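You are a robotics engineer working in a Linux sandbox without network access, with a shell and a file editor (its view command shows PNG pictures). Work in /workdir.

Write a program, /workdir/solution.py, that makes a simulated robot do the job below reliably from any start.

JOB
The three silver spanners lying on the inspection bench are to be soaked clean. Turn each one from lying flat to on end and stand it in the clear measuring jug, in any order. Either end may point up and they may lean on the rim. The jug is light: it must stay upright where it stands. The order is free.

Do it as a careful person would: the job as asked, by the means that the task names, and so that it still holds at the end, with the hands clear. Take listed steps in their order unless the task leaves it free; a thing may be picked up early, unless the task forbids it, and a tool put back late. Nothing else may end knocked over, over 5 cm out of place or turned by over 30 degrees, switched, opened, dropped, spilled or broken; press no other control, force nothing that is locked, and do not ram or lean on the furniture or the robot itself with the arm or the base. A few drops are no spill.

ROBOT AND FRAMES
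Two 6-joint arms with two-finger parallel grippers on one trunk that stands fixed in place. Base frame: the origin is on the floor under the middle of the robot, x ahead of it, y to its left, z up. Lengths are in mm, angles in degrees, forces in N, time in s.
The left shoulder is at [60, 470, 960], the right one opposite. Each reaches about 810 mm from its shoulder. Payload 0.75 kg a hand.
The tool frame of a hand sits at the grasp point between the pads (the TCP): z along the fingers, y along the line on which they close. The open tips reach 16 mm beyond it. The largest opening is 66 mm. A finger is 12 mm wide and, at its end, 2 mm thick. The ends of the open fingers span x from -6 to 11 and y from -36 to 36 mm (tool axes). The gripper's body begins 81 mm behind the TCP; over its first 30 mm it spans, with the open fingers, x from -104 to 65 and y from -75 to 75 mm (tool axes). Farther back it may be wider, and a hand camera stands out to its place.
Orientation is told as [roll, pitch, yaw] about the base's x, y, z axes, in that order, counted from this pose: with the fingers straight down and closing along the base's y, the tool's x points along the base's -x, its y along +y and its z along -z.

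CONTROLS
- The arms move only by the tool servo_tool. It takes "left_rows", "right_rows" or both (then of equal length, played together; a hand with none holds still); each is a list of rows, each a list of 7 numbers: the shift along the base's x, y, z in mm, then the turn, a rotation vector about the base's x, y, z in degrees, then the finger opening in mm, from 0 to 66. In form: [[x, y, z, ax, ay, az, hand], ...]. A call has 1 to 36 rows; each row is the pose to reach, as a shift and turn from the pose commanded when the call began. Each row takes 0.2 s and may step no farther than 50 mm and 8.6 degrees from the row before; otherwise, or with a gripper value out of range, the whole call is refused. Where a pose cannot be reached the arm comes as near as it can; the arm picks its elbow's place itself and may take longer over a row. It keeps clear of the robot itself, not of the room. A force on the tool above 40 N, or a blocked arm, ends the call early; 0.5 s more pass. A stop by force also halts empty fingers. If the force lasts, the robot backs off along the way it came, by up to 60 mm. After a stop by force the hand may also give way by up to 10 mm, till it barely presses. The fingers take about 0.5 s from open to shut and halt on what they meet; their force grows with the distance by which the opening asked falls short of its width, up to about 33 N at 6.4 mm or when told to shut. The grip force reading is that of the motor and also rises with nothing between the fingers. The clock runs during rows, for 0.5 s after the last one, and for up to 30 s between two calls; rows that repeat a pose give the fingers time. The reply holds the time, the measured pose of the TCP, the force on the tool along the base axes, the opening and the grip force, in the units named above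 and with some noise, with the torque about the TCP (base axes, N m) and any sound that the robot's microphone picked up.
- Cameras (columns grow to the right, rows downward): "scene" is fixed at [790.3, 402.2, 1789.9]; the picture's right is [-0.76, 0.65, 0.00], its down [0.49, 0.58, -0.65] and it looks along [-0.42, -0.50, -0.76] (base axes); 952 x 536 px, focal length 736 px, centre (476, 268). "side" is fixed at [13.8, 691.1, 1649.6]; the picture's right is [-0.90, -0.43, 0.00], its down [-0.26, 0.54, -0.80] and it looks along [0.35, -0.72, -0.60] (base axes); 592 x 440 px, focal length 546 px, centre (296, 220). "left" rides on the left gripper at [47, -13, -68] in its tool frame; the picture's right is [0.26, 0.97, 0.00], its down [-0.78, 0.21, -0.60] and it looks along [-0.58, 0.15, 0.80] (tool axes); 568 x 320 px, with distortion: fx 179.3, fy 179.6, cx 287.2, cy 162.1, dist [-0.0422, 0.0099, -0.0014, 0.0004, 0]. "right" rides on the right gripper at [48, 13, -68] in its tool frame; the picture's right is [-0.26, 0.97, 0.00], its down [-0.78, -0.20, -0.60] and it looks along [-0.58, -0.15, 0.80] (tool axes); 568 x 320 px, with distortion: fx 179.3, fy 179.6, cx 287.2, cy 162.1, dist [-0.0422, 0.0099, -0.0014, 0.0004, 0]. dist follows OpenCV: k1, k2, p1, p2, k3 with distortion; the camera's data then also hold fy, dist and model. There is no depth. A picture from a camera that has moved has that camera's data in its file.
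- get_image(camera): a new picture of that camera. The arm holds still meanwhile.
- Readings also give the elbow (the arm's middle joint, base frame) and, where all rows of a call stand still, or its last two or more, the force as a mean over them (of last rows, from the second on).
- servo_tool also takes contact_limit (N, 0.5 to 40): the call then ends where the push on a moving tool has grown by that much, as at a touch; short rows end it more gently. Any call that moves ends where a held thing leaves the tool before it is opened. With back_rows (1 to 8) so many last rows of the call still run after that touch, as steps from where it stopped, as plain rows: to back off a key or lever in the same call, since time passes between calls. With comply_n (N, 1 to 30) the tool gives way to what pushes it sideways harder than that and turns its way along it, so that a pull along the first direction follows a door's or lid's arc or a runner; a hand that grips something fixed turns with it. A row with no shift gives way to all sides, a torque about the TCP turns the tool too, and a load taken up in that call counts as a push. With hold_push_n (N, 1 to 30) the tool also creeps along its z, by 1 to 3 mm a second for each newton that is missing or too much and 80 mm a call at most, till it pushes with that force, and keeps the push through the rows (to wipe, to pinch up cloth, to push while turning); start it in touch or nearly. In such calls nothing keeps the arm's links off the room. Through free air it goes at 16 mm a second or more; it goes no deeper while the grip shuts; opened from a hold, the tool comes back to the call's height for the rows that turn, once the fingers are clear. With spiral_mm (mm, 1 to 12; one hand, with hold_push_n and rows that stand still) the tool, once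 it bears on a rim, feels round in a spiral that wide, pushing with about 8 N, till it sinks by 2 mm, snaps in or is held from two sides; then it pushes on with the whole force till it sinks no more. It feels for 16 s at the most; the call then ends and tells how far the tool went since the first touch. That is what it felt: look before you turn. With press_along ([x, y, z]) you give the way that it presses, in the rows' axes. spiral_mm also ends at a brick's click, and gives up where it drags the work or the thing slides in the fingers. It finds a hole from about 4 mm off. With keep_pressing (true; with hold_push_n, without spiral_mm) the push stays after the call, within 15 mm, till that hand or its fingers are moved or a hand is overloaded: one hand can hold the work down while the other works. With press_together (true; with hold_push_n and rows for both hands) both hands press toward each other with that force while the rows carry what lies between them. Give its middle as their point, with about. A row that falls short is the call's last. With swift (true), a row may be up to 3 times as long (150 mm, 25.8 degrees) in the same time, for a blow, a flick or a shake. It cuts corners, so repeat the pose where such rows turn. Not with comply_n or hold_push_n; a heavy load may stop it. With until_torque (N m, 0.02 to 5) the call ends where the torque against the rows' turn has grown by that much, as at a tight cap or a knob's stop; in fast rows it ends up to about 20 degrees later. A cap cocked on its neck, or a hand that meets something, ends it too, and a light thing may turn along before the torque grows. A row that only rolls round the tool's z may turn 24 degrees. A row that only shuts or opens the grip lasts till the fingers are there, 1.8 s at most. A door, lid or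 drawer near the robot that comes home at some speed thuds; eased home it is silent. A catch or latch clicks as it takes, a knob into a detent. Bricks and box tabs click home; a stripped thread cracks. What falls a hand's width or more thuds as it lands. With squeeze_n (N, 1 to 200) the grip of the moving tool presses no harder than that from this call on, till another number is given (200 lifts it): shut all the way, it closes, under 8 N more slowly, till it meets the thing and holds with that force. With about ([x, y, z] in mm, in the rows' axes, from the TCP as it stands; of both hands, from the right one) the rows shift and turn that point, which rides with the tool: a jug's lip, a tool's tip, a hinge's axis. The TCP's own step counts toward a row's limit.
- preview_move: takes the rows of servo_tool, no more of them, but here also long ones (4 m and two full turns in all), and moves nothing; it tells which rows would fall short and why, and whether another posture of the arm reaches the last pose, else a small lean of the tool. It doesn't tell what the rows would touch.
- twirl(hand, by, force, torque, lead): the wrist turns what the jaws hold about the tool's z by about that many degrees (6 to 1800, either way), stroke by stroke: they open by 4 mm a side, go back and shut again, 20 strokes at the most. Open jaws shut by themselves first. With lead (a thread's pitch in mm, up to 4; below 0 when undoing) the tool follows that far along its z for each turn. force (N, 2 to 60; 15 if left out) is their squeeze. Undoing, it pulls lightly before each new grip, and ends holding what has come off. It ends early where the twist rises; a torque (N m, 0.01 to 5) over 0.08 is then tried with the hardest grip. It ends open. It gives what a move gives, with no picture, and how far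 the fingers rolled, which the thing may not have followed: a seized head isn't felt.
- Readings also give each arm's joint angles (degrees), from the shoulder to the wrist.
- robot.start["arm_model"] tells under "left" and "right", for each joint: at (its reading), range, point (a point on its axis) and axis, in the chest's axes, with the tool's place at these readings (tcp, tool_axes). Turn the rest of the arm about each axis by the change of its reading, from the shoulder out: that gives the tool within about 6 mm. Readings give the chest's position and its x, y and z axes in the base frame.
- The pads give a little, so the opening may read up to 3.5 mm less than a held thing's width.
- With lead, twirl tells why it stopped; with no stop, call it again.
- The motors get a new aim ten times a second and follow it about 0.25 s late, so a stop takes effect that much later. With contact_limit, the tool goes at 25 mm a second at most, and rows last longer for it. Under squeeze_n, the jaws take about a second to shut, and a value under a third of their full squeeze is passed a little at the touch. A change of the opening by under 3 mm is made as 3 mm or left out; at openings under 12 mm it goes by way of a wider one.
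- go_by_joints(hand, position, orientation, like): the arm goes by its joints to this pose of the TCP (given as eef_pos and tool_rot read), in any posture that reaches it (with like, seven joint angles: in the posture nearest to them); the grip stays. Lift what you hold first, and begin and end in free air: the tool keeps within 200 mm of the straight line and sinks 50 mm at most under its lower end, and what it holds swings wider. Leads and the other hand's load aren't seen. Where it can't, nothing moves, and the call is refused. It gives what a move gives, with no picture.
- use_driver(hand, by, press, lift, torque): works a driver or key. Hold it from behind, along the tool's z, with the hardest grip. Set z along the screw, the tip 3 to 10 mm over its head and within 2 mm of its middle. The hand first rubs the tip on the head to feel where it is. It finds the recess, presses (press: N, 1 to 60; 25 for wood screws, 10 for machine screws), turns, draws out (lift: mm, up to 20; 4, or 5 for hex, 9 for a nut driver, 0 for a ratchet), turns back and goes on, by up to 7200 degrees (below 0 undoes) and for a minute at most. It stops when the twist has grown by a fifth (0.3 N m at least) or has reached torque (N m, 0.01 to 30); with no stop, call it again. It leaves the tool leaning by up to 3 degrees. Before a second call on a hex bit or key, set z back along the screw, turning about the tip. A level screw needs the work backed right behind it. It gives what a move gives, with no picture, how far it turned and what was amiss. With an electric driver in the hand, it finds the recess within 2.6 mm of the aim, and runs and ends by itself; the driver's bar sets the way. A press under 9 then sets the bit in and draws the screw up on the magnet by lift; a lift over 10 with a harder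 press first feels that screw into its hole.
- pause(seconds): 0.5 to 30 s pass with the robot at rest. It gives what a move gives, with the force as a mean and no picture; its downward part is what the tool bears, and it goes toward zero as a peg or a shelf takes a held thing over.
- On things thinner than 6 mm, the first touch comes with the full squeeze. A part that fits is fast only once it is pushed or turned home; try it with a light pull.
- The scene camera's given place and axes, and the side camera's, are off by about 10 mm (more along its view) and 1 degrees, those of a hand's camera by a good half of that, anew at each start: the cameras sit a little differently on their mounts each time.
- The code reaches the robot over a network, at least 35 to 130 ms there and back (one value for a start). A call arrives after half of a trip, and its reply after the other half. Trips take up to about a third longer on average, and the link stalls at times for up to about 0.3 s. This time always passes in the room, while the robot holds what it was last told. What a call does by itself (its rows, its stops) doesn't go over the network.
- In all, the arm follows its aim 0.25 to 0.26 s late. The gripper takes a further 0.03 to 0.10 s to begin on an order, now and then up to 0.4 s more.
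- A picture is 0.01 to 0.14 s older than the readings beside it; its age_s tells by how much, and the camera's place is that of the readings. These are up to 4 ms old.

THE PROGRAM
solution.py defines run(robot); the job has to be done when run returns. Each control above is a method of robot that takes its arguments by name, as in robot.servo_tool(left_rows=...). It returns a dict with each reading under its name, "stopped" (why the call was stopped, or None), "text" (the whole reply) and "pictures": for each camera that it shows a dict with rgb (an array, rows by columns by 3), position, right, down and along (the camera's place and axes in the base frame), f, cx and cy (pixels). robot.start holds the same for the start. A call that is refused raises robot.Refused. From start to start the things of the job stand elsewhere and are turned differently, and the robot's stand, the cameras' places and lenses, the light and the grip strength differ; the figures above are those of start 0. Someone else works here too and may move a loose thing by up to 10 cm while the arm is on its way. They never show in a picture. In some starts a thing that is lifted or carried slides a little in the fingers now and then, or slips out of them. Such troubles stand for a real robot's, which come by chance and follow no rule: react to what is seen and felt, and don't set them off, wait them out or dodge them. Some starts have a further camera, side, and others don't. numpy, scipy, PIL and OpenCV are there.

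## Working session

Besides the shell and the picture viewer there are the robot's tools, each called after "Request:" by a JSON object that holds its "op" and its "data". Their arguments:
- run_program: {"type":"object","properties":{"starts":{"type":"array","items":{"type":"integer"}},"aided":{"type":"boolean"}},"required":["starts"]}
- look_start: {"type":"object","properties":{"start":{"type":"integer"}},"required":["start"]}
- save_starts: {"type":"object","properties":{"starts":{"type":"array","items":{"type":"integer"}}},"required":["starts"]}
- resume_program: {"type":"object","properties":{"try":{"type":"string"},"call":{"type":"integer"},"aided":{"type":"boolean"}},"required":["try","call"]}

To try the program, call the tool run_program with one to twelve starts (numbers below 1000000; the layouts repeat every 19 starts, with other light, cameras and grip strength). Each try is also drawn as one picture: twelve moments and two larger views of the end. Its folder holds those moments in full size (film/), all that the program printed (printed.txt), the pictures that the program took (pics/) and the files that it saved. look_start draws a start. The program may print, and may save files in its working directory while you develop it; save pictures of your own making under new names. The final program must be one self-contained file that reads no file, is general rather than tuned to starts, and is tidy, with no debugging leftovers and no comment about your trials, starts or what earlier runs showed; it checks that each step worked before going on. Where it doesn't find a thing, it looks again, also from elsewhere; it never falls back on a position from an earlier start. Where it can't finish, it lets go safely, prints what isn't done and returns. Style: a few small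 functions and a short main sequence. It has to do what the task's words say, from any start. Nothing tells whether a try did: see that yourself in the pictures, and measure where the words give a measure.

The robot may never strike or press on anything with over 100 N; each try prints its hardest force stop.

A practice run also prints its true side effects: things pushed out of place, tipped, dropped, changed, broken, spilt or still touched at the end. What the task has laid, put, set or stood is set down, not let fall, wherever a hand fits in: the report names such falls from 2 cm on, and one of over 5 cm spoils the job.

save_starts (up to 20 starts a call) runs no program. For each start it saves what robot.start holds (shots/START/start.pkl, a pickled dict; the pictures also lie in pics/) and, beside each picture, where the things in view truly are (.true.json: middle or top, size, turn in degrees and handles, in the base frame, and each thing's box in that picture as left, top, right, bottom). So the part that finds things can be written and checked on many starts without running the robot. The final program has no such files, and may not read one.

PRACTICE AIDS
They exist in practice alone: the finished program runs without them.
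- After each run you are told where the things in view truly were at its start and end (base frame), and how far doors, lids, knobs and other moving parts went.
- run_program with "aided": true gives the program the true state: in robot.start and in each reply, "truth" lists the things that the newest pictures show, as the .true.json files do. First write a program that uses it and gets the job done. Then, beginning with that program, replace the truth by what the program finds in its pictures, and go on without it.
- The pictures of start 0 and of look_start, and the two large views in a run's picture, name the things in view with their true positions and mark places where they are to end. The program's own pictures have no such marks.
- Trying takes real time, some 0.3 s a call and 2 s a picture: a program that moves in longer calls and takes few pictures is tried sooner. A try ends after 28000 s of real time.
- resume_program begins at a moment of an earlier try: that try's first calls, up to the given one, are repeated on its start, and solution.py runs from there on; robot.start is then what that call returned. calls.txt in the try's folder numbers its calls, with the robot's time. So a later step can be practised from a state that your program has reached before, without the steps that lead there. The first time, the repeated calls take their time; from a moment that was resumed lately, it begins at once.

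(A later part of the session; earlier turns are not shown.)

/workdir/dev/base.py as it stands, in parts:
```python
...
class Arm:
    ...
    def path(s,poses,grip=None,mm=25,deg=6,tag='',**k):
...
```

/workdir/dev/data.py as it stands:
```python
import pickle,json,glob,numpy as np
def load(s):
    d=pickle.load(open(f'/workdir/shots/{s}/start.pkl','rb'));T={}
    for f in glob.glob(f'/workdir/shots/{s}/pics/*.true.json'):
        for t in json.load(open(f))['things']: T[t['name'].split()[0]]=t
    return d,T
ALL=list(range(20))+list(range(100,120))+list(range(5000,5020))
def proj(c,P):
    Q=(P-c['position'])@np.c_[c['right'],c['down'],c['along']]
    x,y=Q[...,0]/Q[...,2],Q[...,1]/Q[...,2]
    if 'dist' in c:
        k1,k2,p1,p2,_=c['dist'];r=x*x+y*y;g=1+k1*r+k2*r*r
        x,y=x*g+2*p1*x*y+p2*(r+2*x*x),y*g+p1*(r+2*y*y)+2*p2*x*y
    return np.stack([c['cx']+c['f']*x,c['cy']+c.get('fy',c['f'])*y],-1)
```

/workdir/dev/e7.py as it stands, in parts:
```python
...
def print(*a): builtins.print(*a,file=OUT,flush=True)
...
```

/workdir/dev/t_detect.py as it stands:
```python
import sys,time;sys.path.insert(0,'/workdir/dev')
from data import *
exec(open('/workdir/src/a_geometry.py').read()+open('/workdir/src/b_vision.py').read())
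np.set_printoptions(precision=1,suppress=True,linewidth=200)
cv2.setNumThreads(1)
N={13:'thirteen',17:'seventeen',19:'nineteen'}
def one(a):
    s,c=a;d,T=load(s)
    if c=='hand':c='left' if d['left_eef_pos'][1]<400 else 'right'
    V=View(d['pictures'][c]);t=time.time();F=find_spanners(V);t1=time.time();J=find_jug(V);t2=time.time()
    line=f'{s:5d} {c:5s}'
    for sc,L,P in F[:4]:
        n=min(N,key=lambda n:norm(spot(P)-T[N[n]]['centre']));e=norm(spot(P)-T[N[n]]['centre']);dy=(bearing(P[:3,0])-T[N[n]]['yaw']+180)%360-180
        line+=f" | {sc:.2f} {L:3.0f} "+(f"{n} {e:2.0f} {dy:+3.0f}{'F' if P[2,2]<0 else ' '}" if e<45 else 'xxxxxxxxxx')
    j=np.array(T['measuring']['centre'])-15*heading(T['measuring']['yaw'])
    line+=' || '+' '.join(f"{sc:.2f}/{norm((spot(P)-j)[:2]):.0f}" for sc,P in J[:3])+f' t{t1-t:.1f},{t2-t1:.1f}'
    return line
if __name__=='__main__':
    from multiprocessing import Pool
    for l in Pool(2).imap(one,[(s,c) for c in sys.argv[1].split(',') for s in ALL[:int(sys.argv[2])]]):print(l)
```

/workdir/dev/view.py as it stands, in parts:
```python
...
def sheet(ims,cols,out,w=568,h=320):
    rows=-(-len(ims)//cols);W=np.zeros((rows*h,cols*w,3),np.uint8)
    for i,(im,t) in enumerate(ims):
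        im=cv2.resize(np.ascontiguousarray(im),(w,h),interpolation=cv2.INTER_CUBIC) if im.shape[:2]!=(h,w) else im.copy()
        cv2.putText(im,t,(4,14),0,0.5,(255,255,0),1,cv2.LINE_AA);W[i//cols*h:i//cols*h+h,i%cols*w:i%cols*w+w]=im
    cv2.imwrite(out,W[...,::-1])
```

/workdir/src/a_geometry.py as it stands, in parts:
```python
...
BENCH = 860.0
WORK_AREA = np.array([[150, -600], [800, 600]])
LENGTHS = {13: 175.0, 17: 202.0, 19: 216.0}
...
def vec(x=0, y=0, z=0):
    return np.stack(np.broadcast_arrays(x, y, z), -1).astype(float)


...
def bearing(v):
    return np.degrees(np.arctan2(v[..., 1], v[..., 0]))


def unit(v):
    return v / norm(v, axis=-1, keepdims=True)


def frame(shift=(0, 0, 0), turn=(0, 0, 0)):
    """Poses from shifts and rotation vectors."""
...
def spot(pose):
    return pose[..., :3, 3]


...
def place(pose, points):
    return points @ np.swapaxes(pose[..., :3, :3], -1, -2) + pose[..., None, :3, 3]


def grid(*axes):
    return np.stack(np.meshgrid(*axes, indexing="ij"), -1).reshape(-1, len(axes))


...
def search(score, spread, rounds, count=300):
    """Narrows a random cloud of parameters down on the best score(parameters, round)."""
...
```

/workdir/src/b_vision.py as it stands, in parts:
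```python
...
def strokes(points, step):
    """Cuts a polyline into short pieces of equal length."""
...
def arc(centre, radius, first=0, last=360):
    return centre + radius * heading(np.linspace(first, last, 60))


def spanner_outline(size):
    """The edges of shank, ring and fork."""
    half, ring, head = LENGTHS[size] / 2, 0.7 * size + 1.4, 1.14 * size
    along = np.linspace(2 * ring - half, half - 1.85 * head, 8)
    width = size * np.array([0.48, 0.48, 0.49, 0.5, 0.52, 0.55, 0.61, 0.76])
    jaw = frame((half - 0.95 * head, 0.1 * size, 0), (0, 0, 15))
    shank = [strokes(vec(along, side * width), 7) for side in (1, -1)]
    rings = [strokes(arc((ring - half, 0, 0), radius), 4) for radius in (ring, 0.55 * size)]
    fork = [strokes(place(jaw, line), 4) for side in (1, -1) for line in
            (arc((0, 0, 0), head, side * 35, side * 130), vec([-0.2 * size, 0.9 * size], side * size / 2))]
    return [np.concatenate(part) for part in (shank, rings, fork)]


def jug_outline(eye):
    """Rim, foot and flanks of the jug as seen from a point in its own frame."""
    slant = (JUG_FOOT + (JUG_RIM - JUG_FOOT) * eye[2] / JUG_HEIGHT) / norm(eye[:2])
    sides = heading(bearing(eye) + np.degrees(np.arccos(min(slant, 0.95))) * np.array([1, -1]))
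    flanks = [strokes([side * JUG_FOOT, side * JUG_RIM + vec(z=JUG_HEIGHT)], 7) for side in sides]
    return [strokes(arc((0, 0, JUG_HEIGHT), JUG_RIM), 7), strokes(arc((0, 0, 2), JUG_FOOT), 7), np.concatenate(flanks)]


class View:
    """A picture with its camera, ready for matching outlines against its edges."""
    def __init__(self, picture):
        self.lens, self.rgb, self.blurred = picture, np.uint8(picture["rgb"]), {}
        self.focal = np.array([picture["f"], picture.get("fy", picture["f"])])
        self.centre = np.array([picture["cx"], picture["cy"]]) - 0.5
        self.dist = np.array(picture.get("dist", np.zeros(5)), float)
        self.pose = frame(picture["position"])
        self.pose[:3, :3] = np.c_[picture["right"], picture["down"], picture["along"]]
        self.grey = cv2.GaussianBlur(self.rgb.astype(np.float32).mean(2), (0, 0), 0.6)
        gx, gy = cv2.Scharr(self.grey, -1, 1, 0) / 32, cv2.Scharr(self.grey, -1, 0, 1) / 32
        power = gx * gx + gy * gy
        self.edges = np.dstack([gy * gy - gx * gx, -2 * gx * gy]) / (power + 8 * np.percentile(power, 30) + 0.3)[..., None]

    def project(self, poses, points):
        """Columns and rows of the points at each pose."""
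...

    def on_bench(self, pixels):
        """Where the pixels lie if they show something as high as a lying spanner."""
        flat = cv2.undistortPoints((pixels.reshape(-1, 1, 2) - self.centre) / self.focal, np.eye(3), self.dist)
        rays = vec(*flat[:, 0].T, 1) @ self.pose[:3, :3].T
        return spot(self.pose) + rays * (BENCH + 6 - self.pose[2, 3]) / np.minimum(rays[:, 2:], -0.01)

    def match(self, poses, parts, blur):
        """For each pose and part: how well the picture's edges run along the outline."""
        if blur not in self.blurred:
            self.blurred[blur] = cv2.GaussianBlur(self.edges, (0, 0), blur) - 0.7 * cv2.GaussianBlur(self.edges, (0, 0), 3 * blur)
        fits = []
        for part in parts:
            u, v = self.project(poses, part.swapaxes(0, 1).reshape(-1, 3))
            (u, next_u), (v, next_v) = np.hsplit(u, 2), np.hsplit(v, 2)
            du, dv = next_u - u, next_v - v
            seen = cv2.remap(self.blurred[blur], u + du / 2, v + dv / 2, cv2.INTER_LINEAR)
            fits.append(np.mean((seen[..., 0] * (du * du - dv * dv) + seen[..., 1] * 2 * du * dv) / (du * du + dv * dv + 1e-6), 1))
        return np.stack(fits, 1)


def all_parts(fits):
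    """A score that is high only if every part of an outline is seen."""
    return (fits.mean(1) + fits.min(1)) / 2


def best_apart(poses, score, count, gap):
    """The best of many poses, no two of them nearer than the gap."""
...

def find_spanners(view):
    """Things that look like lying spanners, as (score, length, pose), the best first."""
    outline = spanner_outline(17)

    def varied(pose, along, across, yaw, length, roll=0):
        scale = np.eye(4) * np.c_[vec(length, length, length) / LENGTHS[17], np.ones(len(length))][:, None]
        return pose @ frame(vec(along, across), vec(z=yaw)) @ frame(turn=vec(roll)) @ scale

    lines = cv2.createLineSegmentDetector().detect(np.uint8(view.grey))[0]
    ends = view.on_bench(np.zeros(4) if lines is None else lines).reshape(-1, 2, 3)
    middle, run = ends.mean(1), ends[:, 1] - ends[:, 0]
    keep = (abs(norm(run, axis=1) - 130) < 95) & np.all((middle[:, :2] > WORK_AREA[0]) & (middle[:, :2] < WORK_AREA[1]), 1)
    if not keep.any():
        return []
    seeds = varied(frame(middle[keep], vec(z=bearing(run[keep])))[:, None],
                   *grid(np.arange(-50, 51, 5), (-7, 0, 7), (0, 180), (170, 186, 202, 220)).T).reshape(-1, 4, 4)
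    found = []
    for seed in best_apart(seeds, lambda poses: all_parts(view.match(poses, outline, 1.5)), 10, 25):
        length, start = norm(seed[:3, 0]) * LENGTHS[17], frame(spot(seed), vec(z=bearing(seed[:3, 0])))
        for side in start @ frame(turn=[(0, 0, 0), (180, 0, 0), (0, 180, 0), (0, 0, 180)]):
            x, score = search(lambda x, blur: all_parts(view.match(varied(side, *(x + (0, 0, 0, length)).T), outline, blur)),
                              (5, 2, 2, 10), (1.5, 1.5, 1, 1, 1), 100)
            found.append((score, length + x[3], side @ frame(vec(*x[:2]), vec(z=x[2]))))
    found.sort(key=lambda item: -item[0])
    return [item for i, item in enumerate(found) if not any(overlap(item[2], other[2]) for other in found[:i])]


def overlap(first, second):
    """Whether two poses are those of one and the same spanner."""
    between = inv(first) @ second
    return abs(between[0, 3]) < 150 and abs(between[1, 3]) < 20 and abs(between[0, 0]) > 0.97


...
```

```bash
cd /workdir && cat > /tmp/a.py <<'E'
import sys;sys.path.insert(0,'dev')
from data import *;from view import sheet
import cv2
ims=[]
for s,c in[(1,'scene'),(5,'scene'),(14,'scene'),(12,'scene'),(8,'scene'),(0,'side'),(9,'side'),(7,'left'),(2,'right'),(14,'right'),(4,'left'),(16,'left')]:
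    d,T=load(s);P=d['pictures'][c];u,v=proj(P,np.array(T['seventeen']['centre'],float))
    w=200 if c=='scene' else 160
    ims.append((cv2.getRectSubPix(P['rgb'],(w,w*9//16),(u,v)),f'{s} {c}'))
for r in('007_start9','007_start12','007_start1'):
    L=pickle.load(open(f'runs/{r}/log.pkl','rb'))
    ims+=[(e['pic']['rgb'],r+e['tag']) for e in L if e['cam']=='right' and e['tag']=='high'][:1]
sheet(ims,3,'pics/sheet_b.png')
E
python3 /tmp/a.py
```

```text
(no output)
```

View /workdir/pics/sheet_b.png

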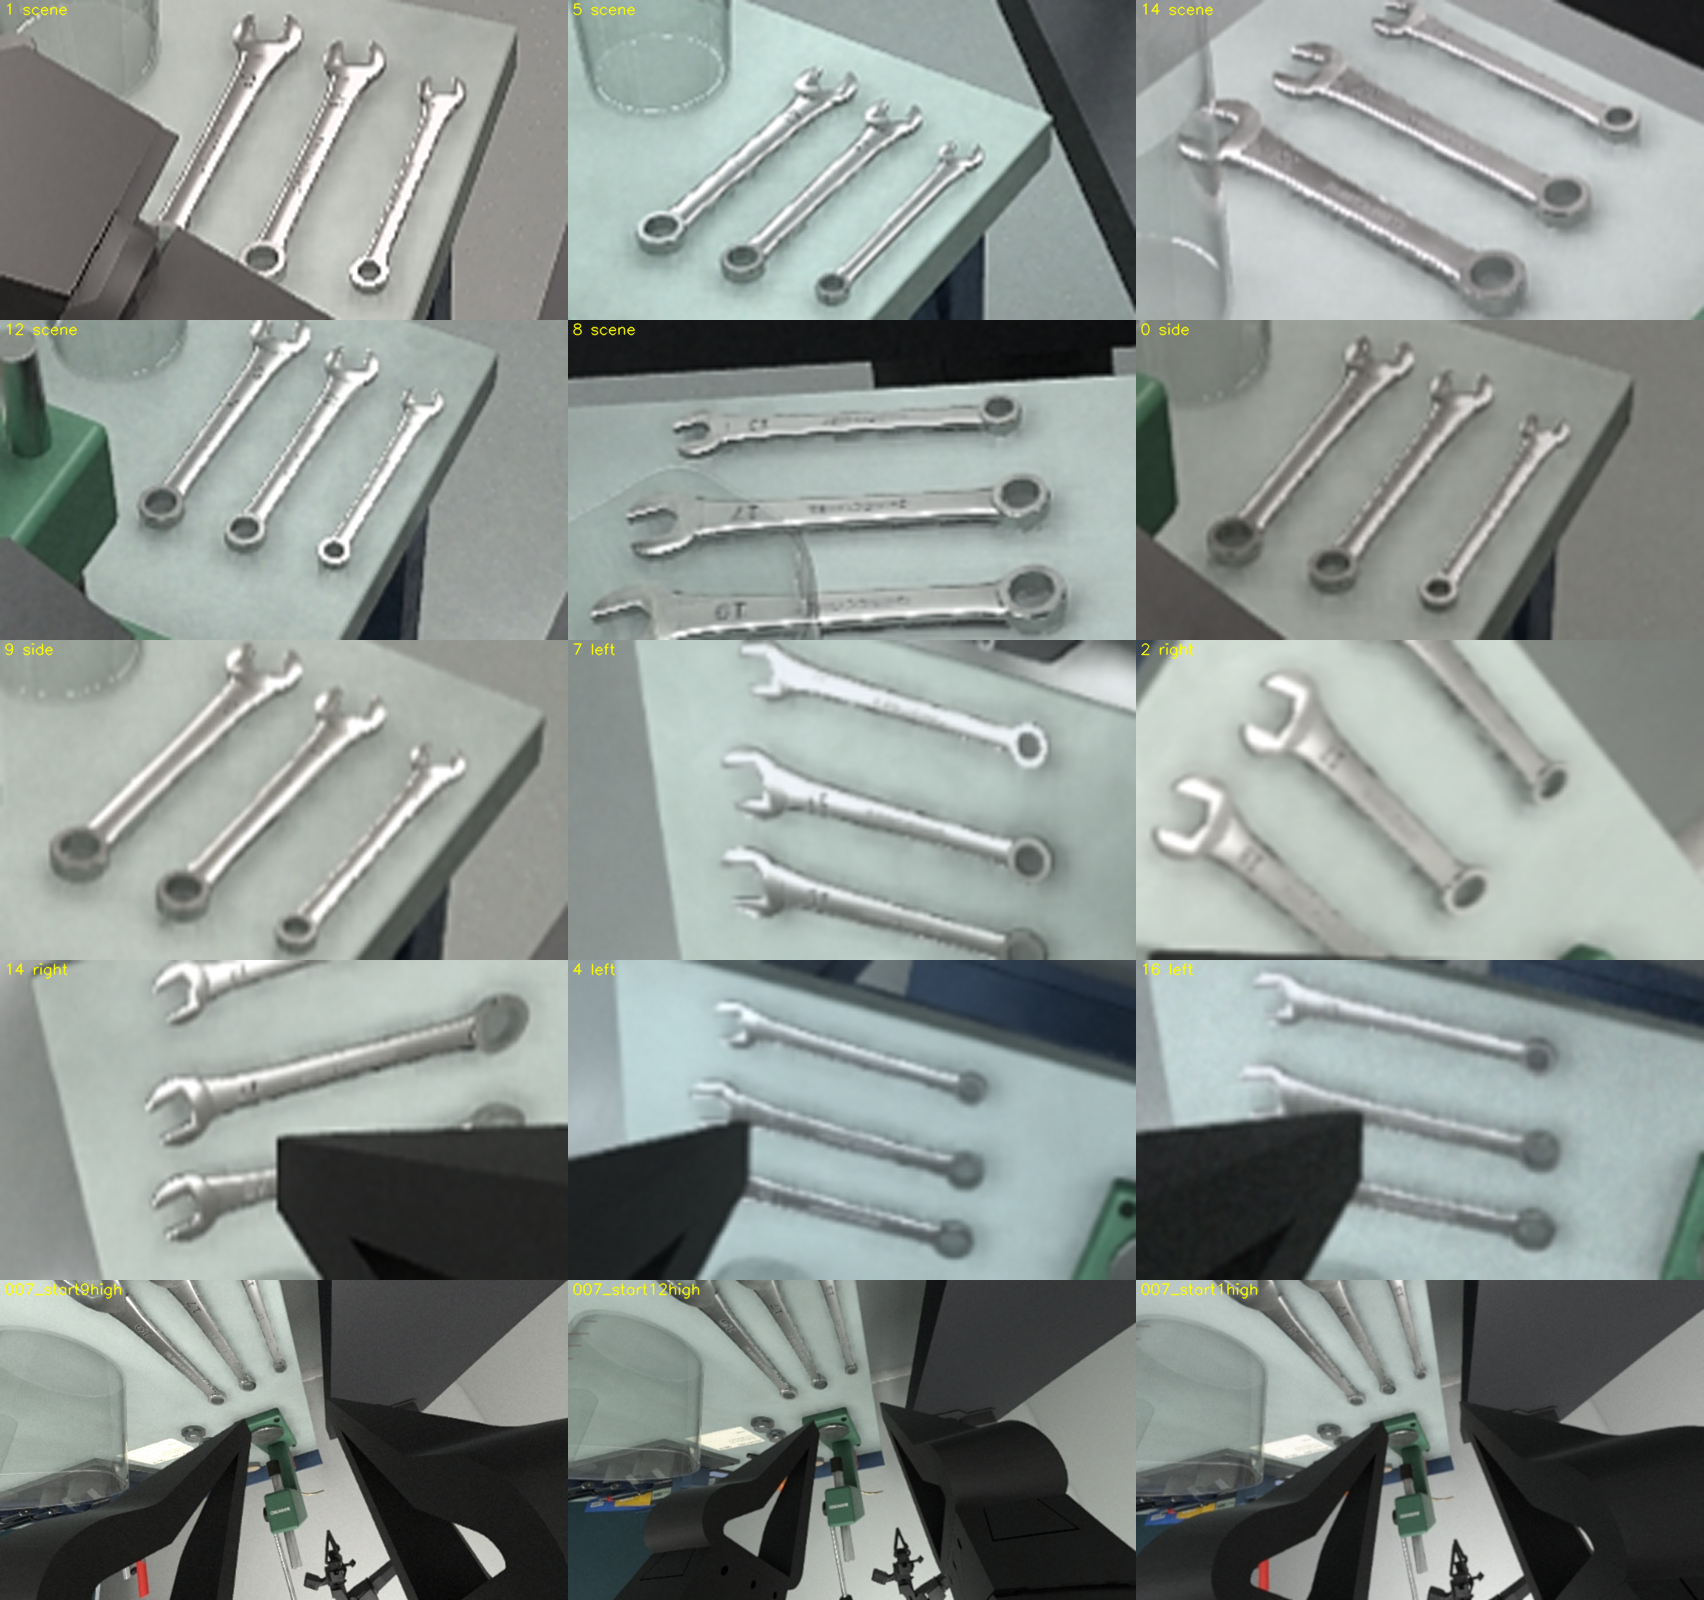

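```bash
cd /workdir && cat >> /tmp/a.py <<'E'
def chroma(im):
    f=cv2.GaussianBlur(im.astype(np.float32),(0,0),0.8);g=(2*f[...,1]-f[...,0]-f[...,2])/(f.sum(2)+30)
    print(np.percentile(g,[5,50,80]).round(3))
    return np.uint8(np.clip(100+g*1500,0,255))[...,None].repeat(3,2)
sheet([(chroma(i),t) for i,t in ims],3,'pics/sheet_b.png',426,240)
E
python3 /tmp/a.py
```

```text
[-0.011  0.006  0.016]
[0.009 0.044 0.048]
[-0.009  0.01   0.012]
[0.006 0.029 0.035]
[0.004 0.029 0.033]
[0.001 0.022 0.027]
[0.006 0.028 0.031]
[0.01  0.034 0.037]
[0.01  0.027 0.03 ]
[0.007 0.026 0.03 ]
[-0.013  0.033  0.035]
[0.003 0.029 0.033]
[-0.005  0.017  0.032]
[0.006 0.026 0.042]
[-0.007  0.013  0.028]
```

View /workdir/pics/sheet_b.png

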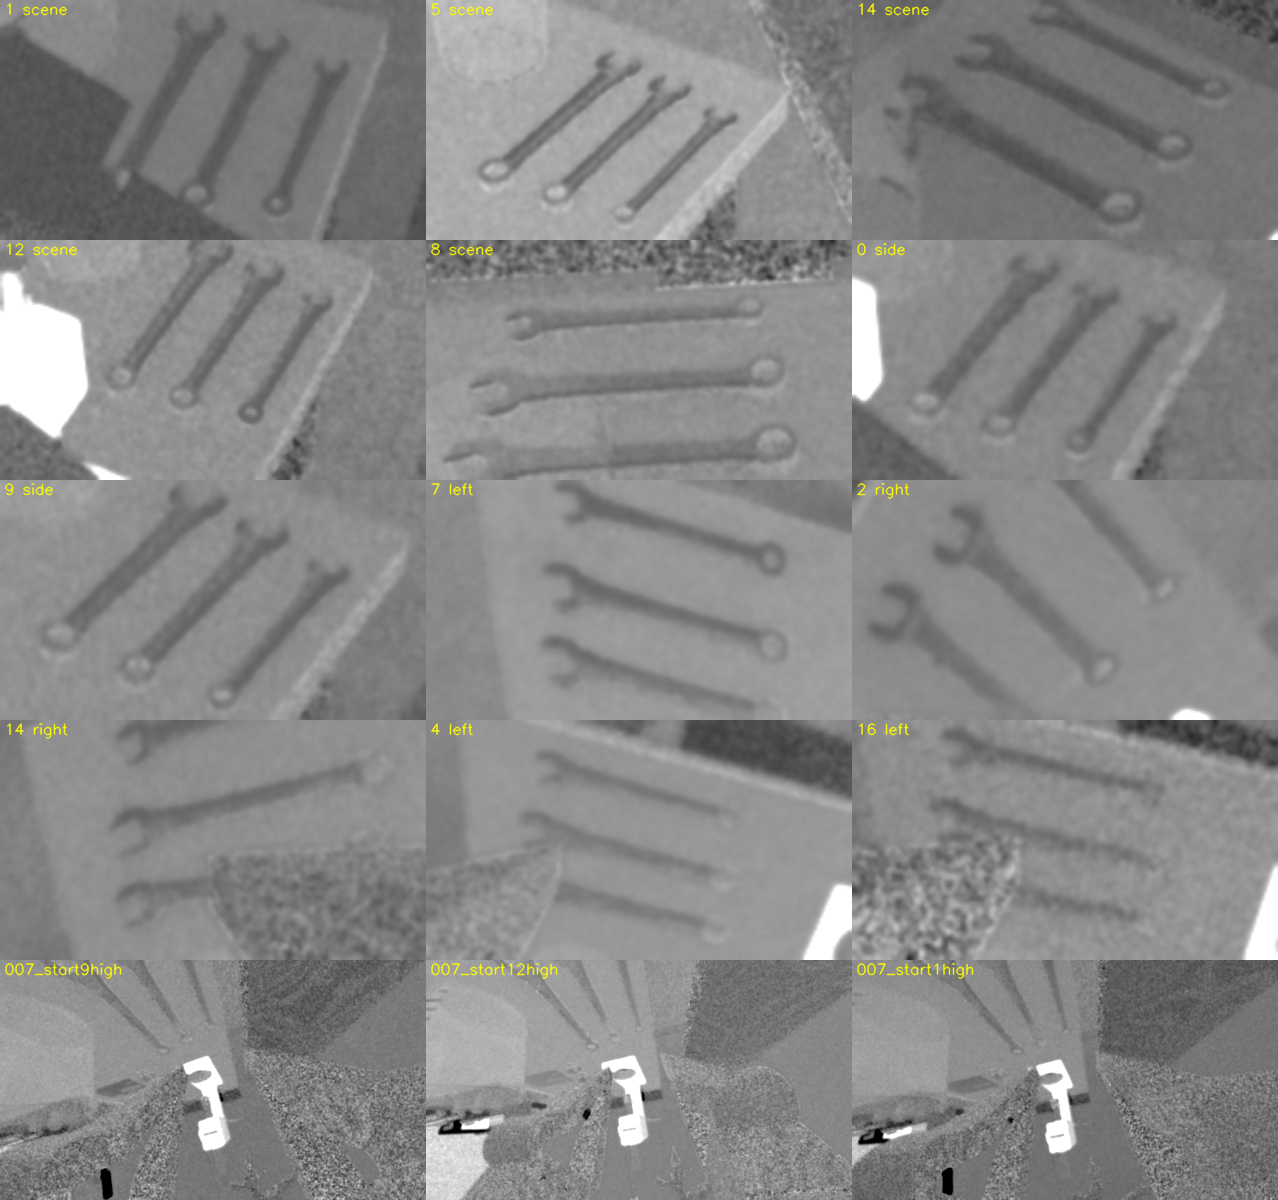

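```bash
cd /workdir && python3 - <<'E'
s=open('src/b_vision.py').read()
a=s.index('def spanner_outline');b=s.index('def jug_outline')
s=s[:a]+'''def spanner_outline(size):
    """The edges of shank, ring and fork, each running with the metal on its left."""
    half, ring, head = LENGTHS[size] / 2, 0.7 * size + 1.4, 1.14 * size
    along = np.linspace(2 * ring - half, half - 1.85 * head, 8)
    width = size * np.array([0.48, 0.48, 0.49, 0.5, 0.52, 0.55, 0.61, 0.76])
    shank = [strokes(vec(along, -side * width)[::side], 7) for side in (1, -1)]
    slot = size * vec([0.9, -0.2, -0.35, -0.2, 0.9], [-0.5, -0.5, 0, 0.5, 0.5])
    fork = np.r_[arc((0, 0, 0), head, -130, -35), slot, arc((0, 0, 0), head, 35, 130)]
    return [np.concatenate(shank), strokes(arc((ring - half, 0, 0), ring, 40, 320), 4),
            strokes(place(frame((half - 0.95 * head, 0.1 * size, 0), (0, 0, 15)), fork), 4)]


'''+s[b:]
a=s.index('    def on_bench');b=s.index('    def match')
s=s[:a]+'''    def from_above(self):
        """A map of the work area: how much each place stands out from the bench around it, from 0 to 1."""
        x, y = (np.arange(a, b, CELL) for a, b in WORK_AREA.T)
        u, v = (p.reshape(len(x), -1).T for p in self.project(np.eye(4), grid(x, y, [BENCH + 6])))
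        apart = 0
        for channel, enough in (60 * np.log(self.grey / 8 + 1), LUM), (100 + 1500 * self.green, CHR):
            flat = np.uint8(np.clip(cv2.remap(channel, u, v, cv2.INTER_LINEAR), 0, 255))
            apart += ((np.float32(flat) - cv2.medianBlur(flat, MED)) / enough) ** 2
        return 1 - np.exp(-apart)

'''+s[b:]
s=s.replace("        gx, gy =","        red, green, blue = cv2.split(cv2.GaussianBlur(self.rgb.astype(np.float32), (0, 0), 0.9))\n        self.green = (2 * green - red - blue) / (red + green + blue + 60)\n        gx, gy =")
a=s.index('def find_spanners');b=s.index('def overlap')
s=s[:a]+'''CELL=1.5;LUM=12;CHR=18;MED=45;DEP=3
def find_spanners(view):
    """Things that look like lying spanners, as (score, length, pose), the best first."""
    outline, marked = spanner_outline(17), cv2.GaussianBlur(view.from_above(), (0, 0), 1)

    def varied(pose, along, across, yaw, length):
        varied = pose @ frame(vec(along, across), vec(z=yaw))
        varied[..., :3, :3] *= length[:, None, None] / LENGTHS[17]
        return varied

    def contrast(poses):
        fits = []
        for part in outline:
            inward = DEP * unit(np.cross(vec(z=1), part[:, 1] - part[:, 0]))
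            inside, outside = (cv2.remap(marked, np.float32((place(poses, part.mean(1) + step)[..., :2] - WORK_AREA[0]) / CELL),
                                         None, cv2.INTER_LINEAR) for step in (inward, -inward))
            fits.append(np.mean(inside - outside, 1))
        return all_parts(np.stack(fits, 1))

    lines = cv2.createLineSegmentDetector().detect(np.uint8(255 * marked))[0]
    ends = WORK_AREA[0] + CELL * np.reshape([] if lines is None else lines, (-1, 2, 2))
    seeds = [frame((*(a + b) / 2, BENCH + 6), vec(z=bearing(b - a))) for a, b in ends if 40 < norm(b - a) < 220]
    if not seeds:
        return []
    seeds = varied(np.array(seeds)[:, None], *grid(np.arange(-50, 51, 5), (-9, 9), (0, 180), (170, 186, 202, 220)).T)
    found = []
    for seed in best_apart(seeds.reshape(-1, 4, 4), contrast, 8, 25):
        length, start = norm(seed[:3, 0]) * LENGTHS[17], frame(spot(seed), vec(z=bearing(seed[:3, 0])))
        for side in start @ frame(turn=[(0, 0, 0), (180, 0, 0), (0, 180, 0), (0, 0, 180)]):
            x, score = search(lambda x, _: contrast(varied(side, *(x + (0, 0, 0, length)).T)), (6, 2, 2, 12), (2, 2, 1, 1, 1), 100)
            found.append((score, length + x[3], side @ frame(vec(*x[:2]), vec(z=x[2]))))
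    found.sort(key=lambda item: -item[0])
    return [item for i, item in enumerate(found) if not any(overlap(item[2], other[2]) for other in found[:i])]


'''+s[b:]
open('src/b_vision.py','w').write(s)
E
sed -i 's/J=find_jug(V)/J=[]/' dev/t_detect.py
export OMP_NUM_THREADS=1 OPENBLAS_NUM_THREADS=1; time python3 dev/t_detect.py scene,side,hand 19
```

```text
    0 scene | 0.58 214 17 17  -2  | 0.52 231 19 16  -2  | 0.39 179 13 16  -1  | 0.27 205 xxxxxxxxxx ||  t0.7,0.0
    1 scene | 0.51 177 13 18  -1  | 0.46 198 17 21  -0  | 0.34 232 19 22  +2  | 0.32 181 xxxxxxxxxx ||  t1.0,0.0
    2 scene | 0.64 206 19 36  +1  | 0.55 174 17 35  +0  | 0.51 215 19 38  +1  | 0.42 246 xxxxxxxxxx ||  t0.9,0.0
    3 scene | 0.60 217 17  9  +0  | 0.56 183 13 12  -0  | 0.49 229 19 10  +2  | 0.39 224 xxxxxxxxxx ||  t0.7,0.0
    4 scene | 0.47 233 19  2  -0  | 0.46 217 17  4  +0  | 0.32 173 xxxxxxxxxx | 0.31 171 13 10  -0  ||  t0.9,0.0
    5 scene | 0.57 174 13 34  -1  | 0.51 206 17 33  -1  | 0.41 225 19 34  +0  | 0.32 221 xxxxxxxxxx ||  t0.9,0.0
    6 scene | 0.52 210 17 22  +0  | 0.48 229 19 21  +1  | 0.35 179 13 18  -1  | 0.28 198 xxxxxxxxxx ||  t0.9,0.0
    7 scene | 0.53 222 19 30  +0  | 0.48 207 17 32  +1  | 0.35 203 xxxxxxxxxx | 0.34 168 13 38  -0  ||  t0.8,0.0
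    8 scene | 0.42 206 17 27  -0  | 0.41 222 19 26  -0  | 0.36 160 xxxxxxxxxx | 0.34 174 13 28  +0  ||  t0.7,0.0
    9 scene | 0.52 210 17  4  -1  | 0.51 224 19  5  -2  | 0.33 174 13  4  -1  | 0.25 215 xxxxxxxxxx ||  t0.8,0.0
   10 scene | 0.58 232 19 14  -0  | 0.58 215 17 14  -1  | 0.41 178 13 17  -0  | 0.35 170 xxxxxxxxxx ||  t0.7,0.0
   11 scene | 0.54 212 17 30  -1  | 0.53 225 19 30  -0  | 0.51 177 13 28  -2  | 0.40 240 xxxxxxxxxx ||  t0.9,0.0
   12 scene | 0.55 215 17 33  -1  | 0.54 231 19 34  +1  | 0.47 175 13 35  -2  | 0.37 212 xxxxxxxxxx ||  t0.8,0.0
   13 scene | 0.51 180 13  9  +1  | 0.50 214 17  7  +1  | 0.44 221 19  5  -1  | 0.32 174 xxxxxxxxxx ||  t0.5,0.0
   14 scene | 0.46 216 17 16  -2  | 0.36 232 19 15  -2  | 0.32 199 xxxxxxxxxx | 0.31 199 xxxxxxxxxx ||  t0.7,0.0
   15 scene | 0.58 234 19 30  -2  | 0.57 216 17 32  -2  | 0.33 207 13 22 -178F | 0.31 220 xxxxxxxxxx ||  t0.5,0.0
   16 scene | 0.45 223 19 14  -1  | 0.41 208 17 13  -1  | 0.38 201 xxxxxxxxxx | 0.38 232 xxxxxxxxxx ||  t0.5,0.0
   17 scene | 0.55 234 19 10  +1  | 0.50 218 17 10  -0  | 0.38 177 13  4  -1  | 0.30 212 xxxxxxxxxx ||  t0.8,0.0
   18 scene | 0.46 235 19 19  -0  | 0.45 216 17 19  -1  | 0.41 158 xxxxxxxxxx | 0.40 223 xxxxxxxxxx ||  t0.5,0.0
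    0 side  | 0.55 207 17  7  +0  | 0.48 223 19  7  +0  | 0.44 164 13  9  -1  | 0.31 169 xxxxxxxxxx ||  t0.8,0.0
    1 side  | 0.49 212 17  5  -1  | 0.46 228 19  6  -1  | 0.30 178 13  6  -0  | 0.29 178 xxxxxxxxxx ||  t0.5,0.0
    2 side  | 0.39 219 19  6  -1  | 0.34 166 xxxxxxxxxx | 0.31 237 xxxxxxxxxx | 0.28 241 xxxxxxxxxx ||  t0.5,0.0
    3 side  | 0.58 223 19  2  -1  | 0.39 169 17 20  -1  | 0.32 255 xxxxxxxxxx | 0.28 201 13 15 -177  ||  t0.7,0.0
    4 side  | 0.53 208 17 10  -1  | 0.38 174 13 12  -0  | 0.33 202 xxxxxxxxxx | 0.31 185 xxxxxxxxxx ||  t0.4,0.0
    5 side  | 0.51 207 17  6  -1  | 0.45 223 19  5  -1  | 0.38 176 13  7  -0  | 0.26 215 xxxxxxxxxx ||  t0.5,0.0
    6 side  | 0.60 226 19 13  -1  | 0.34 224 xxxxxxxxxx | 0.32 282 xxxxxxxxxx | 0.29 213 13 26 -177  ||  t0.6,0.0
    7 side  | 0.58 177 13  4  +0  | 0.53 206 17  3  -1  | 0.49 219 19  4  -1  | 0.36 217 xxxxxxxxxx ||  t0.5,0.0
    8 side  | 0.48 207 17 14  -2  | 0.37 221 19 15  -2  | 0.34 220 xxxxxxxxxx | 0.29 214 xxxxxxxxxx ||  t0.8,0.0
    9 side  | 0.50 212 17  6  +0  | 0.48 180 13  5  +0  | 0.46 229 19  5  +1  | 0.37 243 xxxxxxxxxx ||  t0.5,0.0
   10 side  | 0.54 209 17  6  +1  | 0.50 225 19  5  +0  | 0.38 169 13 10  -0  | 0.30 181 xxxxxxxxxx ||  t0.5,0.0
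   11 side  | 0.43 225 19 17  -1  | 0.43 204 17 18  -1  | 0.37 201 xxxxxxxxxx | 0.34 174 13 19  -0  ||  t0.7,0.0
   12 side  | 0.53 209 17  9  -1  | 0.48 221 19  8  +1  | 0.41 178 13 10  -1  | 0.31 202 xxxxxxxxxx ||  t0.6,0.0
   13 side  | 0.50 205 17 18  -0  | 0.37 144 xxxxxxxxxx | 0.35 169 13 21  -1  | 0.32 187 xxxxxxxxxx ||  t0.6,0.0
   14 side  | 0.55 222 19 14  +0  | 0.51 207 17 13  -1  | 0.41 171 13 10  -1  | 0.29 209 xxxxxxxxxx ||  t0.6,0.0
   15 side  | 0.44 208 17 10  +0  | 0.42 222 19 10  +1  | 0.38 180 xxxxxxxxxx | 0.30 179 13 16  +2F ||  t0.5,0.0
   16 side  | 0.51 212 17  5  -2  | 0.43 226 19  7  -2  | 0.33 177 13  7  -1  | 0.28 165 xxxxxxxxxx ||  t0.4,0.0
   17 side  | 0.45 213 17  2  -2  | 0.38 227 19  2  -2  | 0.31 186 13  5 -177  | 0.30 173 xxxxxxxxxx ||  t0.5,0.0
   18 side  | 0.49 212 17 10  -2  | 0.45 227 19 12  -1  | 0.41 179 13 11  -1  | 0.31 210 xxxxxxxxxx ||  t0.4,0.0
    0 right | 0.54 207 17 26  +3  | 0.49 223 19 29  +2  | 0.44 177 13 21  +4  | 0.31 189 xxxxxxxxxx ||  t0.5,0.0
    1 right | 0.55 209 17 13  -4  | 0.50 177 13 13  -3  | 0.29 197 xxxxxxxxxx | 0.27 195 xxxxxxxxxx ||  t0.5,0.0
    2 right | 0.49 203 17 25  -1  | 0.32 202 13 40  -2  | 0.31 192 xxxxxxxxxx | 0.28 161 xxxxxxxxxx ||  t0.4,0.0
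    3 right | 0.41 166 13 13  -1  | 0.35 157 xxxxxxxxxx | 0.34 199 17 12  -1  | 0.30 220 xxxxxxxxxx ||  t0.4,0.0
    4 left  | 0.50 177 13 16  -2  | 0.43 206 17 17  -3  | 0.35 182 19 25 +177F | 0.29 220 xxxxxxxxxx ||  t0.5,0.0
    5 right | 0.52 194 19 39  -3  | 0.38 156 17 41  -3  | 0.29 158 xxxxxxxxxx | 0.24 208 xxxxxxxxxx ||  t0.5,0.0
    6 left  | 0.46 203 17 14  -4  | 0.45 165 13 10  -5  | 0.35 255 xxxxxxxxxx | 0.31 173 xxxxxxxxxx ||  t0.5,0.0
    7 left  | 0.55 218 19 27  -1  | 0.52 205 17 29  -1  | 0.50 168 13 25  -0  | 0.31 149 13 17  +3  ||  t0.5,0.0
    8 right | 0.54 201 17 22  -2  | 0.52 172 13 23  -2  | 0.36 202 xxxxxxxxxx | 0.27 258 xxxxxxxxxx ||  t0.5,0.0
    9 right | 0.55 210 17 13  +0  | 0.47 175 13 11  +0  | 0.47 220 19 14  +2  | 0.30 192 xxxxxxxxxx ||  t0.5,0.0
   10 left  | 0.50 176 13 16  +3  | 0.38 205 17 20  +1  | 0.32 188 xxxxxxxxxx | 0.32 160 xxxxxxxxxx ||  t0.7,0.0
   11 right | 0.50 220 19 13  -1  | 0.50 206 17 12  -3  | 0.45 175 13 12  -3  | 0.30 180 xxxxxxxxxx ||  t0.5,0.0
   12 right | 0.61 199 17 21  -3  | 0.48 170 13 21  -3  | 0.43 212 19 23  -3  | 0.36 210 xxxxxxxxxx ||  t0.5,0.0
   13 left  | 0.50 213 19 12  -3  | 0.47 187 17 11  -3  | 0.44 171 13 16  -4  | 0.38 149 xxxxxxxxxx ||  t0.6,0.0
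   14 right | 0.60 212 17 35  +0  | 0.50 180 13 31  +1  | 0.30 180 xxxxxxxxxx | 0.29 209 xxxxxxxxxx ||  t0.5,0.0
   15 right | 0.63 205 17  3  -1  | 0.48 174 13  4  -1  | 0.33 221 xxxxxxxxxx | 0.32 191 xxxxxxxxxx ||  t0.7,0.0
   16 left  | 0.50 177 13 10  +1  | 0.49 210 17  9  +1  | 0.32 191 19 10 -176F | 0.31 220 xxxxxxxxxx ||  t0.5,0.0
   17 right | 0.58 208 17 32  +4  | 0.52 178 13 27  +4  | 0.31 181 xxxxxxxxxx | 0.30 225 xxxxxxxxxx ||  t0.6,0.0
   18 left  | 0.52 193 17 17  -1  | 0.51 174 13 18  -1  | 0.50 221 19 22  +0  | 0.32 202 xxxxxxxxxx ||  t0.4,0.0
real	0m18.727s
user	0m35.585s
sys	0m0.796s
```

```bash
cd /workdir && cat > /tmp/a.py <<'E'
import sys;sys.path.insert(0,'dev')
from t_detect import *;from view import sheet
ims=[]
for s,c in[(2,'scene'),(4,'scene'),(14,'scene'),(18,'scene'),(16,'scene'),(2,'side'),(4,'side'),(13,'side'),(13,'left'),(3,'scene')]:
    d,T=load(s);V=View(d['pictures'][c]);m=np.uint8(255*V.from_above())[...,None].repeat(3,2)
    for sc,L,P in find_spanners(V)[:5]:
        q=(place(P,np.concatenate(spanner_outline(17)).mean(1)*L/202)[:,:2]-WORK_AREA[0])/CELL
        for p in q: cv2.circle(m,tuple(p.astype(int)),1,(255,0,0),-1)
    ims.append((m[130:700],f'{s} {c}'))
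sheet(ims,5,'pics/sheet_b.png',380,500)
E
python3 /tmp/a.py
```

```text
(no output)
```

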